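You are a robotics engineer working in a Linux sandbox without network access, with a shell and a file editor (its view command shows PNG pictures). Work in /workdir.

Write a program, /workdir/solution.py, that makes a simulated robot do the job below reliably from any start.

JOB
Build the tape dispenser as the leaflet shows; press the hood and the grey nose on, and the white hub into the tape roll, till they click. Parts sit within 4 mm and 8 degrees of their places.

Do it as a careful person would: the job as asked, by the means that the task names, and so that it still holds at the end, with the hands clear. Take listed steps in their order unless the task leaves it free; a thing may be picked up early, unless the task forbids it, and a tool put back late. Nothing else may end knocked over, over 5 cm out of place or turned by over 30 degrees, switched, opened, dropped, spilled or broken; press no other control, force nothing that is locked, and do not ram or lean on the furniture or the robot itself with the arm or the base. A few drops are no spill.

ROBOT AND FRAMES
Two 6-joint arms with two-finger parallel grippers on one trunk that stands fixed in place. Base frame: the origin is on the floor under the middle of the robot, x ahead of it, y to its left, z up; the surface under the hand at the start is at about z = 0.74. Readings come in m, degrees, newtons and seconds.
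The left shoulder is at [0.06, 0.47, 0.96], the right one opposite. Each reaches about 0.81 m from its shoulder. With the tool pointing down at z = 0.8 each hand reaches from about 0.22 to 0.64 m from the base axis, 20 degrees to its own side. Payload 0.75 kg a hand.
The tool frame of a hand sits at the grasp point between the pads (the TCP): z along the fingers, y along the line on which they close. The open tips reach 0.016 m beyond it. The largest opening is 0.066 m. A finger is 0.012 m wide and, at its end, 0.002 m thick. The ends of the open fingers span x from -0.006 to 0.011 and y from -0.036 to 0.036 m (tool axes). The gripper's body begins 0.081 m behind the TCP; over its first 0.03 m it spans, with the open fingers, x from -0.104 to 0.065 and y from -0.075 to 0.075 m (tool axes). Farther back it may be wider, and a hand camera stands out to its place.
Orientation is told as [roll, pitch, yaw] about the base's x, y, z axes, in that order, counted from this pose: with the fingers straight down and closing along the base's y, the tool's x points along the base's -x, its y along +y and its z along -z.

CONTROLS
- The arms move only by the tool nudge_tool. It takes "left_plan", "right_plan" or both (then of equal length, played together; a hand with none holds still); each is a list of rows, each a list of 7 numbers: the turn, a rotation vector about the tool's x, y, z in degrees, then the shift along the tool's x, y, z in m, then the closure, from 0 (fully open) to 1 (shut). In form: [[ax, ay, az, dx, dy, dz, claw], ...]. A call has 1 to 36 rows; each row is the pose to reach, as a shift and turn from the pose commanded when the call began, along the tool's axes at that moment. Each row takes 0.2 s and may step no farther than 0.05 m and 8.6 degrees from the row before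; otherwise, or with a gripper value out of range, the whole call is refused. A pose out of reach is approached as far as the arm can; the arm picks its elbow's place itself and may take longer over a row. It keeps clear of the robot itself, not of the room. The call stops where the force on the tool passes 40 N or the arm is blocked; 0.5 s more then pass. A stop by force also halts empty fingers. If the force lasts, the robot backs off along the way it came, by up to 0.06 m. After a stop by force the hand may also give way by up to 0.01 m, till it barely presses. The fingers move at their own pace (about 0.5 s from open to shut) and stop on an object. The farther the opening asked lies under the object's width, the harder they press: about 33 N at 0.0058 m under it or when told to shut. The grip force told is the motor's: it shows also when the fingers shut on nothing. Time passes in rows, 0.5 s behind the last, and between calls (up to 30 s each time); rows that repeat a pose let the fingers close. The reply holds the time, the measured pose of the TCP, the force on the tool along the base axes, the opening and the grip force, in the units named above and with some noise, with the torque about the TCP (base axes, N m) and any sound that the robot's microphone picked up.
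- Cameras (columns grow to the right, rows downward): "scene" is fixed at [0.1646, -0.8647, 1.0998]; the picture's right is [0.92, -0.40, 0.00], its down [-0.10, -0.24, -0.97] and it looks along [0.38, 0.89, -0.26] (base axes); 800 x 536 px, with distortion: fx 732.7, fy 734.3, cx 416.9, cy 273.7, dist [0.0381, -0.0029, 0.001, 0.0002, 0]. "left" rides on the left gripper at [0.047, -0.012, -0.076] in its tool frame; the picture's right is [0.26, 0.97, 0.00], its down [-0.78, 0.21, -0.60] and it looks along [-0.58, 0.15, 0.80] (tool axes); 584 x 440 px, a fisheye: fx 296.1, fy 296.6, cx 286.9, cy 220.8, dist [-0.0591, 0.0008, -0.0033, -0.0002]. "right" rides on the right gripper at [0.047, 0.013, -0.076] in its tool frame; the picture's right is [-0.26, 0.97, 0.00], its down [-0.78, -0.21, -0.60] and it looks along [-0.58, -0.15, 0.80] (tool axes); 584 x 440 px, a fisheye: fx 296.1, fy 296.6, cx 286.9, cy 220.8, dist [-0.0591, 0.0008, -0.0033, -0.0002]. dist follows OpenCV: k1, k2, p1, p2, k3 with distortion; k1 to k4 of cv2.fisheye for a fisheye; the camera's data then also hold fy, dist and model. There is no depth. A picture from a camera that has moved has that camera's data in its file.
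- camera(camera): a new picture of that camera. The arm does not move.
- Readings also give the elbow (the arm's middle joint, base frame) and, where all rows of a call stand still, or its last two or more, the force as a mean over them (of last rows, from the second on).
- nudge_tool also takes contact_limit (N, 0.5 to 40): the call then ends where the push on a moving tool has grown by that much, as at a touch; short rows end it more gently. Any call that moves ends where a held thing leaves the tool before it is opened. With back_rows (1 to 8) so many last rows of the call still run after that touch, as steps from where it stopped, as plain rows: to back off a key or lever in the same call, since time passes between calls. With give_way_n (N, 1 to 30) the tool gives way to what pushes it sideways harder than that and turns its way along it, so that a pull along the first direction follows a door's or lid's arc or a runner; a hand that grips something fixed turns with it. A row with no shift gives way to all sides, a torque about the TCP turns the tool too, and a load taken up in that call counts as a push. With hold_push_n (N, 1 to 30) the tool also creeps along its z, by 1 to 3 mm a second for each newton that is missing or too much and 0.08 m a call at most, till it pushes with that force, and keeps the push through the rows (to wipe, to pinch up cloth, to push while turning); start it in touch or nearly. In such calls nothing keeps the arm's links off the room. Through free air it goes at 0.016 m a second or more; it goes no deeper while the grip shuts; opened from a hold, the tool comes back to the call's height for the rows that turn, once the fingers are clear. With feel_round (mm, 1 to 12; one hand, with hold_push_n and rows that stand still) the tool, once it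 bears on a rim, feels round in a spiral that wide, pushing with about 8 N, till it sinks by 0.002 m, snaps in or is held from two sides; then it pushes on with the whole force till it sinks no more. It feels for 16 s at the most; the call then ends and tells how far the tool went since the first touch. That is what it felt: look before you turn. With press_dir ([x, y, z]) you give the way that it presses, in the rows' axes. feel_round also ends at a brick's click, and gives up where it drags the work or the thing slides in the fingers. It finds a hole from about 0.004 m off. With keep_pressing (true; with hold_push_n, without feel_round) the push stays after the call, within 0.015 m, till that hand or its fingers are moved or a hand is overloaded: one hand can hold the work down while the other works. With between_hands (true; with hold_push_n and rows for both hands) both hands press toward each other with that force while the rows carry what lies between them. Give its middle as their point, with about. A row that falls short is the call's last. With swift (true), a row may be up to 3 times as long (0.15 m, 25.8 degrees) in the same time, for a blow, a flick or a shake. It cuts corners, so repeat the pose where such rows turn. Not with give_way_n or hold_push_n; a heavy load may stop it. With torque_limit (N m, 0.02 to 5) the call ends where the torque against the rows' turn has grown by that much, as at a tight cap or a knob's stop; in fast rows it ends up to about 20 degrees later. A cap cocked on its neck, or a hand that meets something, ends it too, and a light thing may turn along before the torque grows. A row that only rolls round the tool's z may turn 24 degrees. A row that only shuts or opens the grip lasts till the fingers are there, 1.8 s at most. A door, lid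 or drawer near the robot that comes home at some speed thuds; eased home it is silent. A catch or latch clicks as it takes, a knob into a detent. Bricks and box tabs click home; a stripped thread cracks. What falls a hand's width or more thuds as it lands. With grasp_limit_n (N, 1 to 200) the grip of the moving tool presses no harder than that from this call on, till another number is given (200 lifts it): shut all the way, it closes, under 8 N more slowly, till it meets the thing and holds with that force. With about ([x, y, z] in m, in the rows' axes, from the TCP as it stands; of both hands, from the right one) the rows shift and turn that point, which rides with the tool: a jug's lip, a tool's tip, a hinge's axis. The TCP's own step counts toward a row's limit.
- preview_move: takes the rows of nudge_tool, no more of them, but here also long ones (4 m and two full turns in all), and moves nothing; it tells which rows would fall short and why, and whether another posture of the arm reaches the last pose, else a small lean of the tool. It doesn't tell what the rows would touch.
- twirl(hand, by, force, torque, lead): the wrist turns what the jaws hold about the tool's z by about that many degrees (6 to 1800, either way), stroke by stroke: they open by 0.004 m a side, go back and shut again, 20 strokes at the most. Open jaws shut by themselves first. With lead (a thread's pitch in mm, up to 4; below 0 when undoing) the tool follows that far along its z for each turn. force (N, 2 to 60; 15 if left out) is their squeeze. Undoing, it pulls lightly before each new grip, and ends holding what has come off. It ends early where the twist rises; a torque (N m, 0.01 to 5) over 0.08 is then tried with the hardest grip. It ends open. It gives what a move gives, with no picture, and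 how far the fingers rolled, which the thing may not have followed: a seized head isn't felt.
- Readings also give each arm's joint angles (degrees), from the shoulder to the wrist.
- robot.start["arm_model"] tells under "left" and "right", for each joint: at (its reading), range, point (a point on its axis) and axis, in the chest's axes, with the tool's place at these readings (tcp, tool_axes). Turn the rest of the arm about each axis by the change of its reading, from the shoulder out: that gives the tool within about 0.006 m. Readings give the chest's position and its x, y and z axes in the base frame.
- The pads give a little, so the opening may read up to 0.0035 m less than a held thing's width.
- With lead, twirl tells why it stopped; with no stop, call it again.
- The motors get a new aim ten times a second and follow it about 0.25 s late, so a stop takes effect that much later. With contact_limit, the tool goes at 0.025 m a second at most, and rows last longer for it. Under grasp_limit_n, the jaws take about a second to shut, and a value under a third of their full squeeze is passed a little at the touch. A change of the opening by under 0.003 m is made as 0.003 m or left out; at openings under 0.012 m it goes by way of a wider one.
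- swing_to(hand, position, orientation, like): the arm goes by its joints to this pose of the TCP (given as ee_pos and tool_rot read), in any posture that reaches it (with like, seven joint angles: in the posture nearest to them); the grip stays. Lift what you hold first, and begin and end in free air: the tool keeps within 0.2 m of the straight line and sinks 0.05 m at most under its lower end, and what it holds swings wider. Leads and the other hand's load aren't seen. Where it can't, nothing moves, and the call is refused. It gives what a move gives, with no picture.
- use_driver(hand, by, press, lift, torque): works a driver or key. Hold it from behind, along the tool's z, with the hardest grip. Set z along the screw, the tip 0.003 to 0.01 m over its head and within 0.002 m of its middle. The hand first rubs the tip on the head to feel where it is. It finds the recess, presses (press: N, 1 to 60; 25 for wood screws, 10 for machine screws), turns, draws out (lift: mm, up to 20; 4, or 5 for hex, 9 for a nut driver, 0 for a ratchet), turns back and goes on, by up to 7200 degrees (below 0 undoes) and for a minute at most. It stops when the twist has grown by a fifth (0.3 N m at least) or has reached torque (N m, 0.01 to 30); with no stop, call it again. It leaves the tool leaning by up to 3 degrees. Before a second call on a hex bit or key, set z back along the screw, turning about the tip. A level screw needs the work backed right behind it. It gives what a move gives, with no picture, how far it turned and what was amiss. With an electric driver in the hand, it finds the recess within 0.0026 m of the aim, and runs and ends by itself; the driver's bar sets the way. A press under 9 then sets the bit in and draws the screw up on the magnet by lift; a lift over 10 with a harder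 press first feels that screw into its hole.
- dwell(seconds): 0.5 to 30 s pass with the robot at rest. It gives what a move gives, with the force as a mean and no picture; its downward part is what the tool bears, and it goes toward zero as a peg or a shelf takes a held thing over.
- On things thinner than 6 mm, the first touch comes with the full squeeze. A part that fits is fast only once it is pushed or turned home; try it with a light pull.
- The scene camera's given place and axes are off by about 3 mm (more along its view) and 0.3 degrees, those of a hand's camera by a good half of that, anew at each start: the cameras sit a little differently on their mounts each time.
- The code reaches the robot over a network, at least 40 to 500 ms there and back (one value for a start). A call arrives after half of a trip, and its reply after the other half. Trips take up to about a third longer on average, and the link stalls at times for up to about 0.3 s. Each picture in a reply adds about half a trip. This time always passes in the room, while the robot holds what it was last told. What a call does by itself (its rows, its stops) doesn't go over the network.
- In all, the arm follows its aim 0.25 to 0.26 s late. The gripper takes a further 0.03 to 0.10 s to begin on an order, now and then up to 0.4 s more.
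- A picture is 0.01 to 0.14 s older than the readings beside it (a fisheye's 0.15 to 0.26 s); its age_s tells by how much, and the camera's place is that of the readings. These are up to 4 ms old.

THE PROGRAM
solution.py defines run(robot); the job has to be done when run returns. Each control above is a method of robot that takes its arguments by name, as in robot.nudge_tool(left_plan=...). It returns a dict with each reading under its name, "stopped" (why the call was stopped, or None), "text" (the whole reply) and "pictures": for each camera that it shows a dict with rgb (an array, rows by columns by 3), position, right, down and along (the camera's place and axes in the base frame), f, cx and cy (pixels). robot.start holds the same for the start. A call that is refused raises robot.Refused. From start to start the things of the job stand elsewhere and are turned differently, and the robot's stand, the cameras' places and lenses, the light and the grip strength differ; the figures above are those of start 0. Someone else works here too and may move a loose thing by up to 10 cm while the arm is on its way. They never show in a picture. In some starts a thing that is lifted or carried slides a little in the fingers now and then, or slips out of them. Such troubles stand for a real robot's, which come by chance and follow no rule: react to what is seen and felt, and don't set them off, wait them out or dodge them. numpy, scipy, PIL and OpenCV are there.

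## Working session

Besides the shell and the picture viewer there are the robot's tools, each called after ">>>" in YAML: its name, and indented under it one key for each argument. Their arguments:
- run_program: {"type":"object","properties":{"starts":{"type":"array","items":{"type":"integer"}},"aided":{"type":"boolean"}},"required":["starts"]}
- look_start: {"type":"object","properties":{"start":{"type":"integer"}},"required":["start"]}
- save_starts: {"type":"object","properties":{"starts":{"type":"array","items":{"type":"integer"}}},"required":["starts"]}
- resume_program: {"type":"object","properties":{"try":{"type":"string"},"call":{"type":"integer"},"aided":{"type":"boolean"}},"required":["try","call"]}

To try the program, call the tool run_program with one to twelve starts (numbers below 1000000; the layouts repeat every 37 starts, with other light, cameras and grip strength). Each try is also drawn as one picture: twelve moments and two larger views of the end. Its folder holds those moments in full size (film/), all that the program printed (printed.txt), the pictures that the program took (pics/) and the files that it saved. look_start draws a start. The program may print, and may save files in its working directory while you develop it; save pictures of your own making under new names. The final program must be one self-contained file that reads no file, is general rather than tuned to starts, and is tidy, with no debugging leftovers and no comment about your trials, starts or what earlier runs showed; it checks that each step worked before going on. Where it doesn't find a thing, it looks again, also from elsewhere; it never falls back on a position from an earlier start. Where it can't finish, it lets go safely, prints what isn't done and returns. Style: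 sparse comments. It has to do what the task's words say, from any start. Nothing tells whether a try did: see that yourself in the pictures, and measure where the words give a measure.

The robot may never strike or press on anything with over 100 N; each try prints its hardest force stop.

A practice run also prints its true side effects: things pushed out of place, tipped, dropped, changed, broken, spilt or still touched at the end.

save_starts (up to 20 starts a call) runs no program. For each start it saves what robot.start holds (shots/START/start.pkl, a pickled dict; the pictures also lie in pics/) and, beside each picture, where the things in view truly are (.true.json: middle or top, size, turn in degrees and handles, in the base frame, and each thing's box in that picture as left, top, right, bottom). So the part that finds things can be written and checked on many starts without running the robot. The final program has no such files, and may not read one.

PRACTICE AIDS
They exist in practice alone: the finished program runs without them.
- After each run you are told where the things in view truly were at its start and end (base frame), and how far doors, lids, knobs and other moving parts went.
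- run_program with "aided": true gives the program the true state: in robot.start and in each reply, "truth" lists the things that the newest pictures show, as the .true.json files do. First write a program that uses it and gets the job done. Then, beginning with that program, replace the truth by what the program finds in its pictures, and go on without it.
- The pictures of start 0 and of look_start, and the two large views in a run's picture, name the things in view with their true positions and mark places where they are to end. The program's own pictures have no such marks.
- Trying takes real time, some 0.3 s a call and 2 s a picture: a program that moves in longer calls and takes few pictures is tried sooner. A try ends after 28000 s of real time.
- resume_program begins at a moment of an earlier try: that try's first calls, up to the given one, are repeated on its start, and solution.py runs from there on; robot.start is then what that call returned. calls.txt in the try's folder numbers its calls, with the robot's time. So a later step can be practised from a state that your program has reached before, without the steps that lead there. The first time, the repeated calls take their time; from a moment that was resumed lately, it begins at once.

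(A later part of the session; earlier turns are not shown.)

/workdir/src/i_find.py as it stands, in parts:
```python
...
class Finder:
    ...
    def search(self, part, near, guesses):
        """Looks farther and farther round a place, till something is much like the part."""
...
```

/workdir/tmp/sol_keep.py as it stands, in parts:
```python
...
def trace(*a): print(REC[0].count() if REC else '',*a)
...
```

```bash
cd /workdir && cat src/g_bench.py; cat tmp/tr.sh tmp/res.sh tmp/p_drop.py tmp/p_until.py tmp/p_u.py
```

```text
# ---------------------------------------------------------------- the bench: where things are

GOOD_FIT = 0.45
GROUND = [(TABLE_TOP, HERE), (BOARD, HERE), (HOLDERS, HERE)]


def peaks(scores, places, apart, count):
    """Indices of the best scores whose places lie apart."""
    chosen, scores = [], np.array(scores, float)
    while len(chosen) < count and np.isfinite(scores.max()):
        chosen.append(scores.argmax())
        scores[np.linalg.norm(places - places[chosen[-1]], axis=1) < apart] = -np.inf
    return chosen


def nearest(P, things, within):
    """The least distance from points to the things, up to a limit."""
    best = within
    for shape, T in things:
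        local = apply(inv(T), P)
        local = local[np.all((local > shape.low - best) & (local < shape.high + best), axis=1)]
        if len(local):
            best = min(best, shape.distance(local, max(best, MM)).min())
    return best


def hover_height(shape, T):
    """How far the shape is above the board and the table."""
    P = apply(T, np.vstack([shape.points, shape.edges[::2, :3]]))
    return np.minimum(BOARD.solids[0].distance(P), P[:, 2] - TABLE_LEVEL).min()


def resting(kind, R, place):
    T = kind.lying(R, *place[:2], 0)
    for _ in range(3):
        T = shifted(T, -Z * hover_height(kind.shape, T))
    return T


def leans_at(place, radius):
    """The turns by which a thing may lean at a place, as it lies over the board's edge."""
    beyond = np.abs(place[:2] - (-0.04, 0)) - (0.14, 0.32)
    k = beyond.argmax()
    outward = np.eye(3)[k] * np.sign(place[k])
    return [UPRIGHT] + [rot(np.cross(Z, outward) * np.arcsin(min(0.45, 7.5 * MM / radius)))] * int(-6 * MM < beyond[k] < radius)


def nose_marks(T, views):
    """How plainly the views show the seam round the nose, and its socket in that one face and in no other."""
    u, v = np.mgrid[-0.8:0.8:81j, -0.7:0.7:11j][..., None]
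    slopes = np.c_[u.ravel(), v.ravel(), np.ones(u.size)]
    total, weights = 0.0, 0.3
    for view, out in itertools.product(views, (X, -X, Y, -Y, Z, -Z)):
        up = X if out[2] else Z
        P = apply(T, (out + u * up + v * np.cross(up, out)) * NOSE.high)
        uv, sight = view.pixels(P), view.pose[:3, 3] - P[40, 5]
        facing = unit(sight) @ T[:3, :3] @ out
        if facing > 0.3 and view.covers(uv).all() and (view.meets(uv[::40, ::5].reshape(-1, 2), [])[2] == ANY).all():
            shade = tints(view.sample(uv))[..., 0]
            rough = np.var(shade.ravel() - slopes @ np.linalg.lstsq(slopes, shade.ravel(), rcond=None)[0])
            seam = 0 if out[2] else np.abs(shade.mean(1) - gaussian_filter1d(shade.mean(1), 4))[48:61].max() ** 2
            weight = facing * min(1.0, view.focal[0] / np.linalg.norm(sight) / 2000) ** 2
            total += weight * (seam / (seam + 0.02 ** 2) + rough / (rough + 0.1 ** 2) * (1 if out[2] < 0 else -1))
            weights += weight
    return total / weights


def level(T, height=0.0):
    return pose(np.r_[T[:2, 3], height], about_z(np.arctan2(T[1, 0], T[0, 0])))


class Bench:
    def __init__(self, robot):
        self.robot, self.kinds = robot, kinds()
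        k = self.kinds
        self.weights, self.hood, self.nose = [Part("weight", k["weight"]) for _ in range(2)], Part("hood", k["hood"]), Part("nose", k["nose"])
        self.roller = Part("roller", k["roller"], at(-120, -65.3, 11))
        self.plates = [Part("side plate", k["plate"], at(x, 220, 43)) for x in (34, -14)]
        self.hub, self.roll = Part("hub", k["hub"], at(-115, 70, 29)), Part("tape roll", k["roll"], at(-115, 210, 30))
        self.base, self.wheel, self.roll.sure = Part("base", k["base"], HERE), Part("hub with the roll", k["wheel"]), False
        self.parts = [self.base, *self.weights, self.hood, self.nose, self.roller, *self.plates, self.hub, self.roll]
        self.built, self.arms, self.furniture, self.scene = [self.base], [], [], None
        self.marks = painted_points(self.things(), -Z, (-210, -350, 0), (130, 350, 0), 30)

    def things(self, *without):
        """All that is known to stand on the table, beginning with what is built."""
        parts = self.built + [p for p in self.parts if p not in self.built]
        return [(p.shape, p.pose) for p in parts if p.pose is not None and p.grip is None and p not in without] + GROUND

    def clutter(self, but=None):
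        """What may be in the way of a view or a hand, besides the things."""
        found = list(self.furniture)
        for arm in self.arms:
            if arm is not but:
                found += [(HAND, arm.tool), *fingers(arm.gap, arm.tool)] + ([(arm.held.shape, arm.tool @ arm.held.grip)] if arm.held else [])
        return found

    def find_board(self, scene):
        """The work frame in the robot's frame, or None."""
        poses = flat_poses((330, 680, 10), (-250, 260, 10), (-20, 21, 4), 749)
        scene.pose = scene.told
        for k in peaks(scene.colour_match(*self.marks, poses), poses[:, :3, 3], 0.03, 3):
            scene.pose = inv(poses[k]) @ scene.told
            scene.set_balance(self.things())
            fit = Fit([scene], self.things(), [], spread((12, 12, 2), (0.3, 0.3, 3)), np.zeros(3), rounds=4)
            if fit.quality > GOOD_FIT:
                scene.pose = inv(fit.move) @ scene.pose
                return level(poses[k] @ fit.move, poses[k][2, 3])
        return None

    def find_leaflet(self, views):
        marks = painted_points([(LEAFLET, HERE)], X, (0, -210, 0), (0, 20, 100), 50)
        poses = flat_poses((90, 300, 8), (-250, 260, 8), (-30, 31, 5), -9)
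        fits = []
        for k in peaks(sum(v.colour_match(*marks, poses) for v in views), poses[:, :3, 3], 0.025, 5):
            fit = Fit(views, [(LEAFLET, poses[k])], self.things(), spread(12 * ON_A_LEVEL[:3], 5 * ON_A_LEVEL[3:]), apply(poses[k], -0.1 * Y), rounds=4)
            fits.append((fit.quality * (fit.count > 80), k, fit.move @ poses[k]))
            if fits[-1][0] > 0.62:
                break
        quality, _, place = max(fits)
        if quality > GOOD_FIT:
            self.furniture = [thing for thing in self.furniture if thing[0] is not LEAFLET_STAND] + [(LEAFLET_STAND, place)]

    def leaflet_gap(self, place):
        """How far a place is from the leaflet; nothing, while that is not found."""
        return sum(nearest(place[None], [thing], 0.1) for thing in self.furniture if thing[0] is LEAFLET_STAND)

    def locate(self, arm, view):
        """Finds from the things in a hand's picture where its camera truly is. Tells whether it could."""
        things, others, tcp = self.things(), self.clutter(arm), arm.tool[:3, 3]
        view.set_balance(things)
        guess, doubt = view.pose, 3 * arm.tool_doubt() + spread(1, 0.2)
        fit = Fit([view], things, others, doubt, tcp, rounds=4 if doubt[3, 3] > DEG ** 2 else 3, loose=len(self.built))
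        if fit.quality < 0.55:
            draws = np.random.default_rng(0).multivariate_normal(np.zeros(6), doubt + spread(4, 1), 1500)
            moves = np.array([motion(step, tcp) for step in draws])
            view.pose = inv(moves[view.colour_match(*self.marks, moves).argmax()]) @ guess
            second = Fit([view], things, others, spread(5, 1.5), tcp, rounds=4, loose=len(self.built))
            fit, view.pose = (second, view.pose) if second.quality > fit.quality + 0.08 else (fit, guess)
        view.located = fit.quality > GOOD_FIT and fit.count > 60
        if view.located:
            view.pose = inv(fit.move) @ view.pose
            view.set_balance(things)
            for part in self.built:
                part.pose = level(fit.slide) @ part.pose
            arm.learn(view.pose @ inv(arm.mount), fit.cov + spread(0.15, 0.04))
            arm.balance = view.balance
        view.others, view.fit = others, fit
        return view.located

    def look(self, arm):
        view = arm.picture()
        self.locate(arm, view)
        return view

    def look_on(self):
        """A new picture of the scene camera."""
        view = View(self.robot.camera(camera="scene")["pictures"]["scene"])
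        view.pose, view.balance, view.others = self.scene.pose, self.scene.balance, self.clutter()
        view.pose = inv(Fit([view], self.things(), view.others, spread(2, 0.3), np.zeros(3)).move) @ view.pose
        return view

    def align_camera(self, arm, views):
        """Corrects the camera's place on the hand by where the open fingers show."""
        if not views:
            return
        poses = [v.pose for v in views]
        for view in views:
            view.pose, view.hiding = arm.told_mount, []
        fit = Fit(views, fingers(FULL_GAP), [], spread(1.8, 0.18), arm.told_mount[:3, 3])
        if fit.quality > 0.3:
            arm.mount = inv(fit.move) @ arm.told_mount
        for view, T in zip(views, poses):
            view.pose, view.hiding = T, fingers(FULL_GAP, inv(arm.mount))

    def fit_part(self, part, place, views, cov, rounds=3):
        fit = Fit(views, [(part.shape, place)], self.things(part) + self.furniture, cov, apply(place, part.kind.middle), step=2.5, rounds=rounds)
        fit.pose = part.kind.spun_like(fit.move @ place, place)
        return fit

    def fit_grip(self, arm, view, shift, turn):
        """Measures how the held part sits in the fingers: within so many mm and degrees as before, or slid. Gives the fit's quality."""
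        part, tool = arm.held, view.pose @ inv(arm.mount)
        axes, place, view.hiding = np.kron(np.eye(2), tool[:3, :3]), tool @ part.grip, view.hiding[:2]
        fit, slid = (Fit([view], [(part.shape, place)], self.things() + view.others, axes @ cov @ axes.T, apply(tool, TIP), 2.5, rounds)
                     for cov, rounds in ((spread(shift, turn), 3), (spread((4, 1, 4), (2, part.kind.twist, 2)), 4)))
        fit = slid if slid.quality > fit.quality + 0.06 and slid.quality * slid.count > 1.1 * fit.quality * fit.count else fit
        trace('  grip', round(fit.quality, 2), fit.count, 'SLID' * (fit is slid), fmt(difference(inv(tool) @ fit.move @ place, part.grip, TIP)), 'loc', round(view.fit.quality, 2), 'gap', arm.gap)  # DEV
        if fit.quality > 0.3:
            part.grip = part.kind.spun_like(inv(tool) @ fit.move @ place, part.grip)
        view.hiding = view.hiding + [(part.shape, inv(arm.mount) @ part.grip)]
        return fit.quality

    def lay_flat(self, part, fit, views):
        """Fits again on the level floor, if the part lies on it."""
        kind, R, middle = part.kind, fit.pose[:3, :3], apply(fit.pose, part.kind.middle)
        up = R @ (np.sign(R[2]) * (np.abs(R[2]) == np.abs(R[2]).max()))
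        flat = resting(kind, rot(unit(np.cross(up, Z)) * angle_between(up, Z)) @ R, middle)
        props = [thing for thing in self.things(part) if thing[0] not in (BOARD, TABLE_TOP)]
        may_lean = len(leans_at(middle, kind.radius)) > 1 or nearest(apply(fit.pose, part.shape.edges[:, :3]), props, 2 * MM) < 2 * MM
        if angle_between(up, Z) > (7 if may_lean else 16) * DEG or abs(apply(flat, kind.middle)[2] - middle[2]) > 4 * MM:
            return fit
        second = self.fit_part(part, flat, views, spread((2, 2, 0.5), 3 * ON_A_LEVEL[3:]), 2)
        return second if second.quality > fit.quality - (0.035 if may_lean else 0.25) else fit

    def clearance(self, part, place):
        """How far the part would be from all other things."""
        return nearest(apply(place, np.vstack([part.shape.points, part.shape.edges[::2, :3]])), self.things(part), 0.03)

    def dropped(self, part, place):
        """The part's pose, let straight down till it touches."""
        for _ in range(25):
            room = self.clearance(part, place)
            if room < 0.2 * MM:
                break
            place = shifted(place, -Z * room)
        return place

    def top_at(self, P, part):
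        """The height of what would bear the part at each of some places."""
        rays = unit(P - 8 * Z)
        return np.maximum(8 + rays[:, 2] * cast(8 * Z, rays, self.things(part))[0], TABLE_LEVEL)

    def laid(self, part, R, place):
        """The part's pose, turned by R and resting at a place, be it on the floor or on another thing."""
        T, top = resting(part.kind, R, place), self.top_at(place[None], part)[0]
        return T if top < MM else self.dropped(part, shifted(T, Z * (top + 0.02)))

    def free_spots(self, part):
        """Places on the board where the part can stand, with the room round each."""
        spots = np.array([(x, y, 0) for x in range(-150, 90, 15) for y in range(-290, 300, 15)]) * MM
        ring = np.c_[circle(2 * part.kind.radius, sides=12), np.full(12, 4 * MM)]
        things = [thing for thing in self.things(part) + self.furniture if thing[0] not in (BOARD, TABLE_TOP)]
        spots = spots[np.all(np.abs(spots[:, :2] - (-0.04, 0)) < np.array([0.135, 0.315]) - part.kind.radius, axis=1)]
        return spots, np.array([nearest(np.vstack([spot + ring, spot + ring * (0.4, 0.4, 1)]), things, 0.04) for spot in spots])

    def floor_grid(self, step):
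        """Places on the table, so many mm apart, and the number of their rows."""
        xs, ys = np.arange(-244, 200, step) * MM, np.arange(-450, 420, step) * MM
        return np.stack(np.meshgrid(xs, ys, [0], indexing="ij"), -1).reshape(-1, 3), len(xs)

    def sight(self, view, P):
        """How well a view shows each of some places on the table, from 0 to 1."""
        uv = view.pixels(P)
        distance, inside = np.linalg.norm(P - view.pose[:3, 3], axis=1), view.covers(uv, 20)
        inside[inside] = view.meets(uv[inside], self.things() + view.others)[0] > distance[inside] - 0.03
        return inside * view.sharpness(distance)

    def suspects(self, part, views, count):
        """Places at which the views show the part's colour and outline, where nothing is known to be."""
        kind, (floor, rows) = part.kind, self.floor_grid(4)
        spanned = cv2.getStructuringElement(cv2.MORPH_ELLIPSE, (1 + 2 * int(kind.radius / (14 * MM)),) * 2)
        floor[:, 2] = cv2.dilate(self.top_at(floor, part).reshape(rows, -1), spanned).ravel()
        P = floor + Z * 0.55 * min(kind.thickness, 0.026)
        colour, seen, sizes = 0.0, [], []
        for view in views:
            depth, odd, tint = view.strangeness(self.things(part) + view.others)
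            uv, distance = view.pixels(P), np.linalg.norm(P - view.pose[:3, 3], axis=1)
            seen.append((view.sample((uv - 1) / 3, depth) > distance - 4 * MM) * view.covers(uv, 8))
            sizes.append(seen[-1] * np.minimum(view.focal[0] / distance / 1500, 1.5))
            colour += seen[-1] * np.sqrt(view.sample((uv - 1) / 3, (odd * looks_like(tint, kind.paint)).astype(np.float32)))
        colour = cv2.GaussianBlur(((colour / (0.3 + sum(seen))) ** 2).reshape(rows, -1), (0, 0), kind.radius / (14 * MM)).ravel()
        sketches = kind.sketches(kind.lying(about_z(a * DEG) @ R, 0, 0, 0) for R, period in kind.rests for a in range(0, period, 20))
        outline = np.zeros((len(P), len(sketches)))
        for view, size in zip(views, sizes):
            some = np.flatnonzero(size * (colour > 0.03))
            if len(some):
                outline[some] += size[some, None] * view.sketch_match(sketches, kind.paint, floor[some], 1.7 * MM)
        score = outline.max(1) / (0.3 + sum(sizes)) * np.sqrt(colour + 0.15)
        return [P[k] for k in peaks(np.where(score > max(0.05, 0.4 * score.max()), score, -np.inf), P, 1.4 * kind.radius, count)]

    def tumbled(self, part, place, views):
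        """Poses near a place, turned anyhow, at which the part's outline agrees best with the views."""
        kind, poses = part.kind, part.kind.tumbles()
        places, sketches = place + np.mgrid[-3:4, -3:4, -2:5].reshape(3, -1).T * kind.radius / 7, kind.sketches(poses)
        score = sum(view.sketch_match(sketches, kind.paint, places, kind.radius / 14) for view in views)
        return [shifted(poses[k], places[score[:, k].argmax()]) for k in np.argsort(-score.max(0))[:12]]

    def identify(self, part, place, views, likely=()):
        """The best fit of the part near a place, over the ways in which it can lie. None if the views don't show the place."""
        kind, things = part.kind, self.things(part) + self.furniture
        views = [v for v in views if v.covers(v.pixels(place), 8) and v.meets(v.pixels(place[None]), v.others)[2][0] == ANY]
        views = sorted(views, key=lambda v: np.linalg.norm(v.pose[:3, 3] - place) / v.focal[0])[:4]
        if not views:
            return None

        def unrest(*more):
            return sum(v.unrest(place, 1.25 * kind.radius, [*more, *things]) for v in views)

        def ranked(guesses, cov, rounds):
            fits = [self.fit_part(part, T, views, cov, rounds) for T in guesses]
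            for fit in fits:
                afloat = np.clip(50 * (abs(self.clearance(part, fit.pose)) - 1.2 * MM), 0, 0.5)
                fit.score = fit.quality + 1 - unrest((part.shape, fit.pose)) / bare - afloat
                fit.score += 0.8 * nose_marks(fit.pose, views) if part is self.nose else 0
            return sorted(fits, key=lambda f: -f.score)

        bare = unrest() + 1e-6
        guesses = [self.laid(part, lean @ about_z(a * DEG) @ R, place) for R, period in kind.rests for a in range(0, period, 30)
                   for lean in leans_at(place, kind.radius)]
        fits = ranked(guesses, spread((5, 5, 2), (5, 5, 10)), 1)[:8] + ranked(self.tumbled(part, place, views), spread(3, 8), 2)[:3]
        guesses = [f.pose for f in fits] + [T for T in likely if np.linalg.norm(apply(T, kind.middle) - place) < 0.04]
        fits = ranked(guesses, spread(3, 6), 3)
        turned = [self.laid(part, fits[0].pose[:3, :3] @ R, apply(fits[0].pose, kind.middle)) for R in LOOKALIKES]
        best, *others = sorted(fits + ranked(turned, spread(2.5, 5), 3), key=lambda f: -f.score)
        fit = self.lay_flat(part, best, views)
        fit.pose = max((fit.pose @ pose(R=R) for R in kind.same), key=lambda T: round(T[2, 2], 3))
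        fit.score, fit.lead = best.score, best.score - max([0, *(f.score for f in others if kind.turn_between(f.pose, best.pose) > 25 * DEG)])
        return fit
#!/bin/bash
# tr.sh RUN from to [grep -v pattern]: compact trace between call numbers
awk -v a=$2 -v b=$3 '/^#/{split(substr($1,2),x,"/"); n=x[1]+0} n>=a&&n<=b' /workdir/runs/$1/trace.txt | grep -v "^Trying again" | grep -Ev "${4:-zzzz}" | sed -E 's/np\.float64\(([^)]*)\)/\1/g; s/array\(//g; s/ +/ /g; s/\/p[0-9]+//' | cut -c1-150
#!/bin/bash
# res.sh RUN N [extra dev files]: solution.py that replays RUN's log for N calls and then goes on live
cd /workdir; run=$1; n=$2; shift; shift
cat > tmp/p_res.py <<EOT
import glob
class Hybrid:
    def __init__(self,robot):
        self.robot,self.Refused,self.n=robot,robot.Refused,0; d='/workdir/runs/$run'; D=pickle.load(open(d+'/log.pkl','rb')); self.start,self.log=D['start'],D['log']
        self.files={c:sorted(glob.glob(f'{d}/pics/*_{c}.png'),key=lambda f:int(f.split('/')[-1].split('_')[0])) for c in('scene','left','right')}; self.fill(self.start)
    def fill(self,r):
        for c,p in r.get('pictures',{}).items(): p['rgb']=cv2.imread(self.files[c].pop(0))[...,::-1]
    def __getattr__(self,name):
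        def call(**kw):
            if self.n>=$n:
                if self.n==$n: self.n+=1; trace('LIVE'); globals().get('PLAN',{}).clear()
                return getattr(self.robot,name)(**kw)
            nm,k,r=self.log[self.n]; self.n+=1
            if nm!=name: print('DIVERGED',self.n,nm,name); raise SystemExit
            self.fill(r); return r
        return call
def run(robot): dev_run(Hybrid(robot),plain_run)
EOT
./build.sh tmp/rec.py tmp/p_job.py "$@" tmp/p_res.py
# practice harness: opens the fingers during some carries, to test the recovery
PLAN={}
_send=Arm.send
def send(self,aims,gap=None,**o):
    p=self.held
    if p and gap is None and not o and PLAN.get(p.name) is not None and len(aims)>3:
        PLAN[p.name]-=len(aims)
        if PLAN[p.name]<0:
            k=max(1,len(aims)+PLAN[p.name]); PLAN[p.name]=None
            if not _send(self,aims[:k]): return False
            trace('INJECTED',p.name,(apply(self.tool@p.grip,p.kind.middle)*1e3).round())
            _send(self,[aims[k-1]]*3,self.gap+0.014)
            return False
    return _send(self,aims,gap,**o)
Arm.send=send
_install=Job.install
def install(self,parts,seats):
    if parts[0].name in SKIP or seats[0].host.name in SKIP: SKIP.append(parts[0].name); return
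    try: _install(self,parts,seats)
    except Failure as f:
        print('STEP FAILED',f); SKIP.append(parts[0].name); SKIP.extend(['hub with the roll']*(parts[0].name=='hub')); self.hands.stand_down()
SKIP=[]
Job.install=install
_plain=plain_run
def plain_run(robot):
    rng=np.random.default_rng(int(abs(sum(robot.start['left_ee_pos'])+robot.start['right_contact_force'][0])*1e4))
    for name,p in (('weight',0.7),('hood',0.8),('nose',0.7),('roller',0.4),('side plate',0.3),('hub',0.4),('hub with the roll',0.3)):
        if rng.random()<p: PLAN[name]=int(rng.uniform(3,26))
    trace('PLAN',PLAN); _plain(robot)
_inst=Job.install
def install(self,parts,seats):
    _inst(self,parts,seats)
    if parts[0].name==UNTIL: raise Failure('test over')
Job.install=install
UNTIL='weight'
```

```bash
cd /workdir && ls runs | tail -30 && tmp/tr.sh 021_start12 235 300 | head -120
```

```text
019_start169
019_start170
019_start173
019_start175
019_start179
020_start186
020_start187
020_start194
020_start203
020_start205
020_start209
020_start210
020_start214
020_start217
020_start218
020_start219
020_start220
021_start1
021_start11
021_start12
021_start13
021_start16
021_start2
021_start3
021_start5
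021_start7
021_start8
022_start16
023_start16
024_start16
#235 sunk [ 0.13 6.76 -0.66 0.39 0.36 -3.14] [ 0.29 0.34 12.17] 
#236 press 3.5 [ 5.2 3.4 -1.7] [ -0.53 -89.24 71.88] 
#237 press 7.0 [0.4 0.5 0.2] [ 0.17 -91.02 69.5 ] 
#238 press 10.5 [1.1 0.3 3. ] [ 0.05 -92.09 68.52] 
#239 press 14.0 [6.3 2.6 6.4] [ 0.29 -92.4 67.75] 
#240 press 17.5 [3.1 0.5 9.7] [ -0.11 -93.77 66.12] 
#241 press 21.0 [ 4.5 1.9 10.9] [ -0.57 -97.33 60.2 ] 
#242 press 24.5 [ 4.4 -0.1 12.8] [ -0.74 -99.67 57.35] 
#243 press 28.0 [-0.8 -3. 17.2] [ -0.57 -100.5 56.58] 
#244 press 31.5 [ 5.4 1.4 20.3] [ -0.47 -100.49 56.5 ] 
#245 press 35.0 [ 3.4 -0.7 21.8] [ -0.43 -100.44 56.46] 
#246 press 38.5 [-1.6 -6.6 18.8] [ -7.3 -109.54 31.97] 
#247 press 42.0 [-0.2 -3.5 12.7] [ -7.54 -111.14 30.24] 
#248 press 45.5 [ 4.9 -1.1 18.7] [ -7.36 -111.3 29.77] 
#249 press 49.0 [ 4.1 -2.2 22.6] [ -7.23 -111.35 29.92] 
#250 press 52.5 [ 7.7 1.5 24.9] [ -7.24 -111.45 29.92] 
#251 press 56.0 [ 4.9 -0.5 20.9] [ -12.06 -118.22 14.42] 
#252 press 59.5 [ 4.5 0.2 23.6] [ -12.09 -118.31 14.42] 
#253 press 63.0 [ 6.2 2.2 24.4] [ -11.96 -118.29 14.34] 
#254 press 66.5 [10.6 5.69 29.3 ] [ -12.04 -118.36 14.28] 
#255 press 70.0 [10.7 5.99 30.6 ] [ -12.08 -118.27 14.28] 
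#256 press 73.5 [ 5.2 4.7 34.9] [ -12.12 -118.28 14.31] 
#260 confirm 0.15 78 [ 0.42 -2.8 -0.31 0.16 -0.1 1.13] loc 0.61
#260 TROUBLE the nose is not where it was
#267 inspect nose 2 (0.46, 0.09, 0.18, 313, [ 3.29, 4.69, 4.64, 6.26, -178.03, 3.57]))
#268 nose candidates [(1.2, 0.52, [ 0., -50., 57.])), (0.64, 0.35, [-53., 244., 20.])), (0.57, 0.35, [-69., 268., 12.]))]
#276 inspect nose 2 (1.25, 0.26, 0.6, 242, [ -0.13, -0.05, 0.03, 10.71, -178.94, 0.44]))
#276 TROUBLE the nose is out of reach
#283 inspect nose 2 (1.44, 0.23, 0.62, 233, [ 0.23, -0.07, -0.22, -0.34, 0.08, -1.03]))
#283 TROUBLE the nose is out of reach
#291 inspect nose 2 (1.48, 0.31, 0.65, 238, [ 0.18, -0.11, -0.08, -0.09, -1.27, 0.73]))
#291 TROUBLE the nose is out of reach
```

```bash
cd /workdir && tmp/tr.sh 021_start12 170 236 | head -120; ls runs/021_start12 runs/021_start12/film; cat src/b_models.py
```

```text
#170 sunk [-0.27 -0.51 1.74 0.05 0.28 0.03] [-10.4 -10.09 7.5 ] 
#171 press 3.5 [-11.71 -10.69 8.9 ] [ 0.06 -60.76 46.32] 
#172 press 7.0 [ 0.1 -1.2 13.7] [ 0.28 -60.76 46.13] 
#173 press 10.5 [ 8.9 6.7 16.6] [ 0.26 -60.75 46.12] 
#174 press 14.0 [ 5.3 4.6 17.5] [ 0.13 -60.75 45.9 ] 
#175 press 17.5 [ 1.5 1.1 20.7] [ 0.49 -61.25 45.16] snap
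#179 confirm 0.61 419 [-0.24 0.11 0.2 0.11 1.54 -0.02] loc 0.64
#179 seated [-0.24 -0.11 0.2 0.11 1.54 -0.1 ] True
#186 inspect nose 2 (1.6, 0.5, 0.67, 231, [-0.1 , 0.02, 0.09, -0. , 0. , -1.23]))
#186 nose route 6.8 1 [('left', 25, False, 'board', 0), ('right', 25, False, 'seat', 50)]
#188 confirm 0.74 126 [ 0.01 -0.2 -0.24 0.09 0.15 -0.19] loc 0.7
#191 at grasp [-0.52 1.36 0.08 -0.25 -0.03 0.23]
#193 grip 0.71 182 [-0.1 0.2 0.56 0.84 -0.93 0.13] loc 0.63 gap 0.0244
#195 grip 0.75 183 [ 0.02 -0.06 -0.1 0.06 0.02 -0. ] loc 0.66 gap 0.0244
#195 nose route 6.0 1 [('left', 25, False, 'board', 1), ('right', 25, False, 'seat', 50)]
#197 grip 0.7 183 [-0.07 -0.06 -0. 0.05 0.09 -0.01] loc 0.67 gap 0.0244
#202 confirm 0.76 150 [ 0.61 0.95 -0.14 0.16 0.46 -0.27] loc 0.69
#202 nose route 4.2 0 [('right', 25, False, 'seat', 50)]
#205 confirm 0.78 117 [-0.54 1. 0.23 0.09 -0.64 0.19] loc 0.56
#208 at grasp [-1.38 0.09 0.1 -0.25 -0.25 0.07]
#210 grip 0.7 137 [ 0.11 -0.21 0.34 -0.79 0.29 0.13] loc 0.55 gap 0.0244
#211 INJECTED nose [-148. -1. 18.]
#212 TROUBLE the right arm was stopped on its way
#215 grip 0.82 105 SLID [ 3.33 0.26 12.08 -0.22 0.51 1.27] loc 0.56 gap 0.0241
#215 nose route 1.2 1 [('right', 25, False, 'seat', 49)]
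#220 grip 0.86 98 SLID [ 0.59 0.07 -1.14 0.84 -0.08 1.34] loc 0.63 gap 0.0241
#222 grip 0.76 100 [ 0.02 -0.04 0.06 0.04 0.02 -0.03] loc 0.59 gap 0.0241
#222 hover [-0.99 0.69 13.1 -0.03 -0.04 0.1 ] foot [1. 0.7] servo [-0.25 0.31 -1.45]
#224 grip 0.81 100 [ 0.03 -0.04 0.09 0.02 0.06 -0.03] loc 0.58 gap 0.0241
#224 hover [ 1.22 0.52 14.57 0.34 -0.25 0.61] foot [1.37 0.73] servo [1.05 0.05 0.28]
#226 grip 0.72 100 [-0.04 -0. 0.16 0.02 0.05 -0.02] loc 0.59 gap 0.0241
#226 hover [-2.1 -0.64 13.96 0.22 0.16 -0.46] foot [2.21 0.69] servo [-0.4 -1.07 0.31]
#228 grip 0.72 99 [-0.04 0.01 0.04 0.02 0.03 -0.02] loc 0.59 gap 0.0241
#228 hover [-1.22 0.1 14.01 -0.2 0.2 -0.11] foot [1.28 0.08] servo [-0.34 -0.14 -0.09]
#230 grip 0.82 98 [-0. -0.01 -0.03 0.02 0. -0.02] loc 0.6 gap 0.0237
#230 hover [ 1.43 0.98 14.51 0.41 -0.14 0.06] foot [1.47 1.09] servo [1.57 0.83 0.07]
#232 grip 0.81 97 [-0.01 0.03 0.05 0.03 0.01 -0.01] loc 0.59 gap 0.0237
#232 hover [-0.9 0.1 13.72 -0.14 0.05 -0.22] foot [0.94 0.12] servo [ 0.35 -0.13 -0.32]
#233 sunk [ 1.49 1.72 12.76 0.38 -0.32 -0.05] [-12.3 -7.89 9.3 ] 
#233 sunk [ 1.49 1.72 12.76 0.38 -0.32 -0.05] [-12.3 -7.89 9.3 ] 
#234 sunk [ 2.04 2.47 12.73 0.93 -0.65 -0.17] [ 1.3 0.4 10. ] 
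#234 sunk [ 2.04 2.47 12.73 0.93 -0.65 -0.17] [ 1.3 0.4 10. ] 
#235 sunk [ 0.13 6.76 -0.66 0.39 0.36 -3.14] [ 0.29 0.34 12.17] 
#236 press 3.5 [ 5.2 3.4 -1.7] [ -0.53 -89.24 71.88] 
runs/021_start12:
calls.txt
film
film.png
log.pkl
pics
printed.txt
solution.py
trace.txt

runs/021_start12/film:
00_0s.png
01_51s.png
02_162s.png
03_272s.png
04_438s.png
05_668s.png
06_1045s.png
07_1293s.png
08_1612s.png
09_1985s.png
10_2575s.png
11_3031s.png
# ---------------------------------------------------------------- the things, in mm
# The work frame has its origin on the board under the middle of the dispenser's base.

ANY, HIDDEN, BLUE, WOOD, BROWN, TABLE, WHITE, TAPE, YELLOW, IRON, GREY, BLACK = range(12)
# Lowest and highest tint of each paint, counted from the board's wood.
TINTS = np.array([[(-9, -9, -9), (9, 9, 9)], [(-9, -9, -9), (9, 9, 9)],
                  [(-2, 0.5, -0.45), (0.3, 3, -0.08)], [(-1, -0.12, -0.05), (0.7, 0.2, 0.04)],
                  [(-1.8, -0.4, -0.1), (0.1, 0.2, 0.04)], [(-0.9, 0.25, -0.08), (0.7, 0.55, 0.03)],
                  [(-0.7, 0.1, -0.08), (0.9, 0.55, 0.03)], [(-0.9, -0.25, -0.03), (0.7, 0.4, 0.15)],
                  [(-1, -1.2, 0.12), (0.6, -0.2, 0.5)], [(-1.9, 0.05, -0.2), (-0.25, 0.85, 0.02)],
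                  [(-1.9, 0.12, -0.1), (0.4, 0.6, 0.03)], [(-2.6, 0.05, -0.12), (-0.3, 0.6, 0.06)]])
TINT_DOUBT = np.array([0.35, 0.15, 0.08])
WOOD_TINT = np.array([5.0, -0.5, 0.06])
HERE = np.eye(4)
SIDEWAYS = pose(R=np.array([Y, Z, X]).T)
SIGNS = (1, -1)


def at(x, y, z, R=None):
    return pose(np.array([x, y, z]) * MM, R)


def box(xs, ys, zs, paint=HIDDEN):
    return Hull(list(itertools.product(xs, ys, zs)), paint)


TABLE_LEVEL = -9 * MM
TABLE_TOP = Shape(box((-250, 900), (-1500, 1500), (-60, -9), TABLE))
BOARD = Shape(block(280, 640, -9, 0, WOOD, -40, spacing=2))
HOLDERS = Shape(
    *[block(7.6, 13.9, 0, 5.8, BROWN, a * 38, b * 90.25) for a in SIGNS for b in SIGNS],
    *[block(21.5, 7.6, 0, 5.8, BROWN, a * 31.05, b * 101) for a in SIGNS for b in SIGNS],
    block(57.8, 104.6, 0, 6.7, BROWN, 30, -220, holes=[rectangle(42.7, 26.6, 30, y) for y in (-190, -250)]),
    block(57.8, 104.6, 0, 2, BROWN, 30, -220),
    block(84.8, 99.8, 0, 14, BROWN, 10, 220),
    block(16.5, 8.5, 0, 6.8, BROWN, -120, -150),
    Prism(circle(103.8, -115, 210), 0, 26.7, BROWN, holes=[circle(80, -115, 210)]),
    block(29, 29, 0, 21, BROWN, -115, 70),
    block(7.7, 25.6, 0, 3.7, BROWN, -120, -65),
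    *[block(3.6, 4, 0, 13.7, BROWN, -120 + a * 17.5, -65 + b * 5.25) for a in SIGNS for b in SIGNS])
BASE = Shape(block(66, 192, 0, 6, BLUE),
             block(66, 192, 6, 22, BLUE, holes=[rectangle(7, 81.3, x, 42) for x in (-19, 19)]
                   + [rectangle(41.7, 25.6, 0, y) for y in (-38, -70)]))
WEIGHT = Shape(block(40, 24, -18, 18, IRON, bevel=1))
FORK = [(16 + y, z) for y, z in mirrored([(8, 26), (8, 42), (5.1, 42), (3.1, 37.4), (3.1, 32)])]
HOOD = Shape(block(48, 64, 0, 22, BLUE, holes=[rectangle(42, 58)], bevel=(0, 0, 2)), block(48, 64, 22, 26, BLUE, bevel=(0, 2, 2)),
             block(18, 10, 26, 37.8, BLUE, 0, -18, bevel=(0, 1, 1)),
             *[Prism(FORK, x - 2, x + 2, BLUE, frame=SIDEWAYS) for x in (-17, 17)])
NOSE = Shape(block(24.8, 16.9, -12.5, 3.5, GREY, holes=[rectangle(19, 11.3)], bevel=(1.2, 0, 1.3)),
             block(24.8, 16.9, 3.5, 12.5, GREY, bevel=(0, 2, 2)))
ROLLER = Shape(Prism(circle(14, sides=20), -13, 13, YELLOW, frame=SIDEWAYS, bevel=(0.7, 0.7, 0)),
               Prism(circle(4.5, sides=16), -21, 21, GREY, frame=SIDEWAYS))
PLATE = Shape(Prism(mirrored([(40, -41), (40, -1), (16, 41), (7, 41), (3.75, 36), (3.75, 25)]), -3, 3, BLUE, frame=SIDEWAYS))
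HUB = Shape(Prism(circle(81), 7, 9.6, WHITE), Prism(circle(76), -2, 7, WHITE), Prism(circle(72), -7, -2, WHITE),
            Prism(circle(13.7, sides=20), -14.5, 14.5, WHITE), Prism(circle(5.8, sides=16), -27, 27, WHITE))
ROLL = Shape(Prism(circle(94), -7, 7, TAPE, holes=[circle(76.2)]))
WHEEL = Shape(*HUB.solids, *ROLL.solids)
LEANING = pose(R=rot(Y * 30 * DEG)) @ SIDEWAYS
LEAFLET = Shape(block(420, 300, 0, 3, WHITE, 0, 156, frame=LEANING, spacing=2),
                block(184, 63.5, -0.1, 0, BLUE, -101, 52, frame=LEANING, spacing=2))
LEAFLET_STAND = Shape(Hull([(x, y, z) for x, z in ((1, 0), (200, 0), (156, 267)) for y in (-210, 210)], ANY))
NEIGHBOURS = Shape(*[box((30, 500), (sign * 430, sign * 900), (-9, 50)) for sign in SIGNS])
PLATFORM = Shape(box((-300, 180), (-620, 620), (600, 845)), *[box((-30, 130), (y - 70, y + 70), (845, 1000)) for y in (-470, 470)])


def finger(sign):
    tip = [(x, sign * y, z) for z, xs, ys in ((16.2, (-0.8, 9.2), (0, 1.3)), (-34, (-18.8, 18.8), (4.9, 24.7))) for x in xs for y in ys]
    profile = (-21, -33), (21, -33), (28, -39), (32, -46), (32, -53), (28, -60), (-27, -50), (-27, -58), (-21, -80), (21, -80)
    knuckle = [(x, sign * y, z) for x, z in profile for y in (4.1 - (z + 34) * 0.04, 28)]
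    return Shape(Hull(tip, BLACK, with_edges=True), Hull(knuckle, HIDDEN))


FINGERS = [finger(sign) for sign in SIGNS]
HAND = Shape(box((-20, 20), (-62, 62), (-81, -62)), box((-20, 20), (-76, 76), (-107, -81)), box((-34, 34), (-76, 76), (-108, -100)),
             Hull([(x, y, z) for x, z in ((20, -79), (54, -69), (65, -80), (56, -93), (20, -91)) for y in (-24, 24)], HIDDEN),
             box((-36, 22), (-32, 32), (-200, -107)),
             Hull([(x, y, z) for x, z in ((-36, -106), (-104, -93), (-119, -114), (-76, -138), (-36, -127)) for y in (-24, 24)], HIDDEN))
HAND_CORNERS = np.vstack([HAND.solids[k].points for k in (1, 3, 5)])


def fingers(gap, tool=HERE):
    return [(shape, tool @ pose(Y * sign * gap / 2)) for shape, sign in zip(FINGERS, SIGNS)]
```

```bash
cd /workdir && cat > tmp/pstat.py <<'EOF'
import re,glob,sys,numpy as np
def nums(s): return [float(x) for x in re.findall(r'-?\d+\.?\d*(?:e-?\d+)?',s)]
for f in sorted(glob.glob('runs/0[12][0189]_*/trace.txt')):
    if not re.search(r'/(018|019|020|021)',f): continue
    L=[re.sub(r'np\.float64\(([^)]*)\)',r'\1',l) for l in open(f)]
    cur=None; out=[]; part='?'; lastsunk=None
    for l in L+['#0 end']:
        m=re.search(r'^#\S+\s+(.*?) route',l)
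        if m: part=m.group(1)
        if ' sunk ' in l: lastsunk=nums(l.split('sunk')[1])[:3]
        if '  press ' in l:
            v=nums(l.split('press')[1]); p=np.array(v[4:7])
            if cur is None: cur=[p]
            cur.append(p); snap='snap' in l
        elif cur is not None:
            d=cur[-1]-cur[0]; out.append(f"{part[:4]} s{np.hypot(*lastsunk[:2]):.1f}/{lastsunk[2]:.1f} d{np.hypot(*d[:2]):.1f}/{d[2]:.1f}{'' if snap else ' NOSNAP'}"); cur=None
    print(f.split('/')[1],' | '.join(out))
EOF
python3 tmp/pstat.py
```

```text
018_start113 hood s0.3/1.4 d0.9/-1.1 | nose s0.8/-0.3 d0.1/-0.5 | hub s0.3/1.7 d0.5/-1.2
018_start114 hood s1.1/2.2 d0.6/-1.2 | nose s0.1/0.8 d0.1/-1.2 | hub s0.3/1.6 d0.7/-1.1
018_start116 hood s1.2/1.9 d1.3/-1.6 | nose s8.6/1.4 d36.3/-58.7 NOSNAP
018_start118 hood s0.5/1.2 d0.6/-1.2 | nose s0.7/0.1 d0.4/-1.3 | hub s0.3/0.7 d0.3/-1.5
018_start119 hood s1.1/2.1 d1.0/-1.3 | nose s0.1/1.0 d1.5/-1.8 | hub s0.6/1.0 d0.5/-1.3
018_start120 hood s0.4/1.9 d0.5/-1.5 | nose s0.6/1.8 d0.3/-1.3 | hub s0.2/0.8 d0.0/-1.3
018_start122 hood s0.9/1.5 d0.4/-1.2 | nose s0.7/0.5 d0.2/-1.4 | hub s0.8/1.4 d1.1/-1.7
018_start129 hood s1.1/1.7 d0.6/-1.0 | nose s23.5/-23.9 d2.7/-10.2 NOSNAP | nose s1.0/1.9 d0.6/-0.5 | hub s0.7/2.1 d0.5/-1.1
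018_start131 hood s0.6/2.8 d0.4/-1.3 | nose s0.9/0.6 d0.4/-1.0 | hub s1.7/1.7 d0.9/-1.2
018_start135 hood s0.9/1.7 d0.5/-1.2 | nose s0.2/0.9 d0.7/-1.5 | hub s1.1/0.3 d1.5/-1.4
018_start140 hood s2.0/3.2 d1.0/-1.0 | nose s2.3/-4.1 d1.3/-0.8 NOSNAP | nose s0.0/1.1 d0.4/-1.1 | hub s0.9/1.1 d0.7/-1.7
018_start147 hood s0.9/1.2 d0.6/-1.3 | nose s0.9/0.4 d0.1/-1.0 | hub s1.2/2.0 d0.4/-1.1
019_start149 hood s0.7/1.0 d0.8/-0.9
019_start153 hood s0.4/1.5 d0.2/-1.2 | nose s0.5/1.9 d0.3/-1.3 | hub s0.6/1.7 d0.3/-0.9
019_start160 hood s0.0/1.4 d0.9/-1.4 | nose s2.7/1.6 d0.2/-1.2 | hub s0.6/1.3 d0.6/-1.1
019_start162 hood s1.4/2.8 d0.8/-1.1 | nose s0.9/1.7 d0.3/-1.1 | hub s1.0/1.6 d0.1/-0.8
019_start163 hood s0.1/1.3 d0.6/-0.9 | nose s1.4/0.3 d0.5/-1.0 | hub s0.4/1.6 d0.6/-1.4
019_start165 hood s1.9/2.6 d0.5/-1.1 | nose s0.7/1.4 d0.2/-1.2 | hub s1.1/1.5 d0.5/-1.5
019_start167 hood s1.1/1.5 d0.8/-1.0 | nose s2.8/-0.3 d0.3/-1.2 | hub s0.9/2.2 d0.4/-1.4
019_start169 hood s0.4/1.4 d0.8/-1.3 | nose s1.4/1.1 d0.1/-1.2 | hub s1.1/1.6 d0.9/-1.6
019_start170 hood s1.1/2.5 d0.6/-1.4 | nose s1.0/1.2 d0.6/-1.4 | hub s0.8/1.8 d0.2/-1.2
019_start173 
019_start175 hood s0.7/2.0 d0.6/-1.5 | nose s0.8/2.5 d0.6/-1.8 | hub s1.2/1.7 d0.2/-1.1
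019_start179 hood s1.3/2.5 d0.5/-1.2 | nose s0.6/2.3 d0.5/-1.0 | hub s0.3/2.5 d0.2/-1.1
020_start186 hood s0.7/2.8 d0.4/-1.6 | nose s2.0/0.7 d0.7/-6.8 | hub s0.7/1.2 d0.4/-1.7
020_start187 hood s1.0/0.8 d0.5/-1.4 | nose s0.7/0.8 d0.1/-1.7 | hub s0.6/1.2 d0.6/-1.0
020_start194 hood s0.5/1.0 d0.6/-0.8 | nose s3.4/0.7 d0.6/-1.3 | hub s0.3/1.3 d0.7/-1.3
020_start203 hood s0.6/2.7 d1.4/-0.6 | nose s1.1/2.1 d0.9/-1.3 | hub s1.0/1.7 d0.1/-1.1
020_start205 hood s1.0/1.3 d0.6/-1.2 | nose s0.3/-1.4 d0.4/-0.9 | hub s1.4/0.9 d0.6/-1.3
020_start209 hood s0.8/1.5 d0.0/-1.4 | nose s0.9/0.2 d0.5/-1.0 | hub s0.4/1.1 d0.8/-1.5
020_start210 hood s1.4/1.8 d0.5/-1.6 | nose s1.2/1.2 d0.1/-1.2 | hub s0.5/2.7 d0.3/-1.2
020_start214 
020_start217 hood s1.0/1.4 d1.1/-1.4 | nose s1.7/0.9 d0.6/-1.1 | hub s0.4/1.3 d0.5/-0.9
020_start218 hood s1.0/1.5 d0.6/-1.2 | nose s0.6/1.1 d0.5/-1.0 | hub s0.7/2.6 d0.5/-1.9
020_start219 hood s0.0/1.8 d0.7/-1.3 | nose s0.5/1.1 d0.5/-1.4 | hub s1.1/1.7 d1.0/-1.1
020_start220 hood s1.0/2.1 d0.1/-0.5 | nose s1.2/2.4 d0.4/-1.0 | hub s0.6/1.9 d0.6/-1.3
021_start1 hood s0.6/1.8 d0.6/-1.3 | nose s0.8/1.7 d0.4/-1.0
021_start11 hood s0.9/2.4 d0.9/-0.2 NOSNAP
021_start12 hood s0.6/1.7 d0.7/-1.2 | nose s6.8/-0.7 d31.3/-57.6 NOSNAP
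021_start13 hood s1.1/2.3 d0.7/-1.3 | nose s3.3/1.0 d0.6/-1.7
021_start16 hood s0.5/2.8 d0.5/-1.6 | nose s1.3/1.1 d0.6/-0.9
021_start2 hood s1.0/2.9 d0.2/-1.7 | nose s2.1/1.3 d0.4/-1.4
021_start3 hood s1.0/1.8 d0.9/-1.7 | nose s2.6/1.0 d0.5/-1.4
021_start5 hood s0.7/1.6 d0.7/-1.1 | nose s1.1/1.4 d0.8/-1.3 | hub s0.2/1.2 d0.4/-1.4
021_start7 hood s0.6/1.9 d0.6/-0.9 | nose s3.3/1.8 d0.5/-1.2
021_start8 hood s0.6/1.6 d0.5/-1.0 | nose s1.0/0.3 d0.5/-1.3
```

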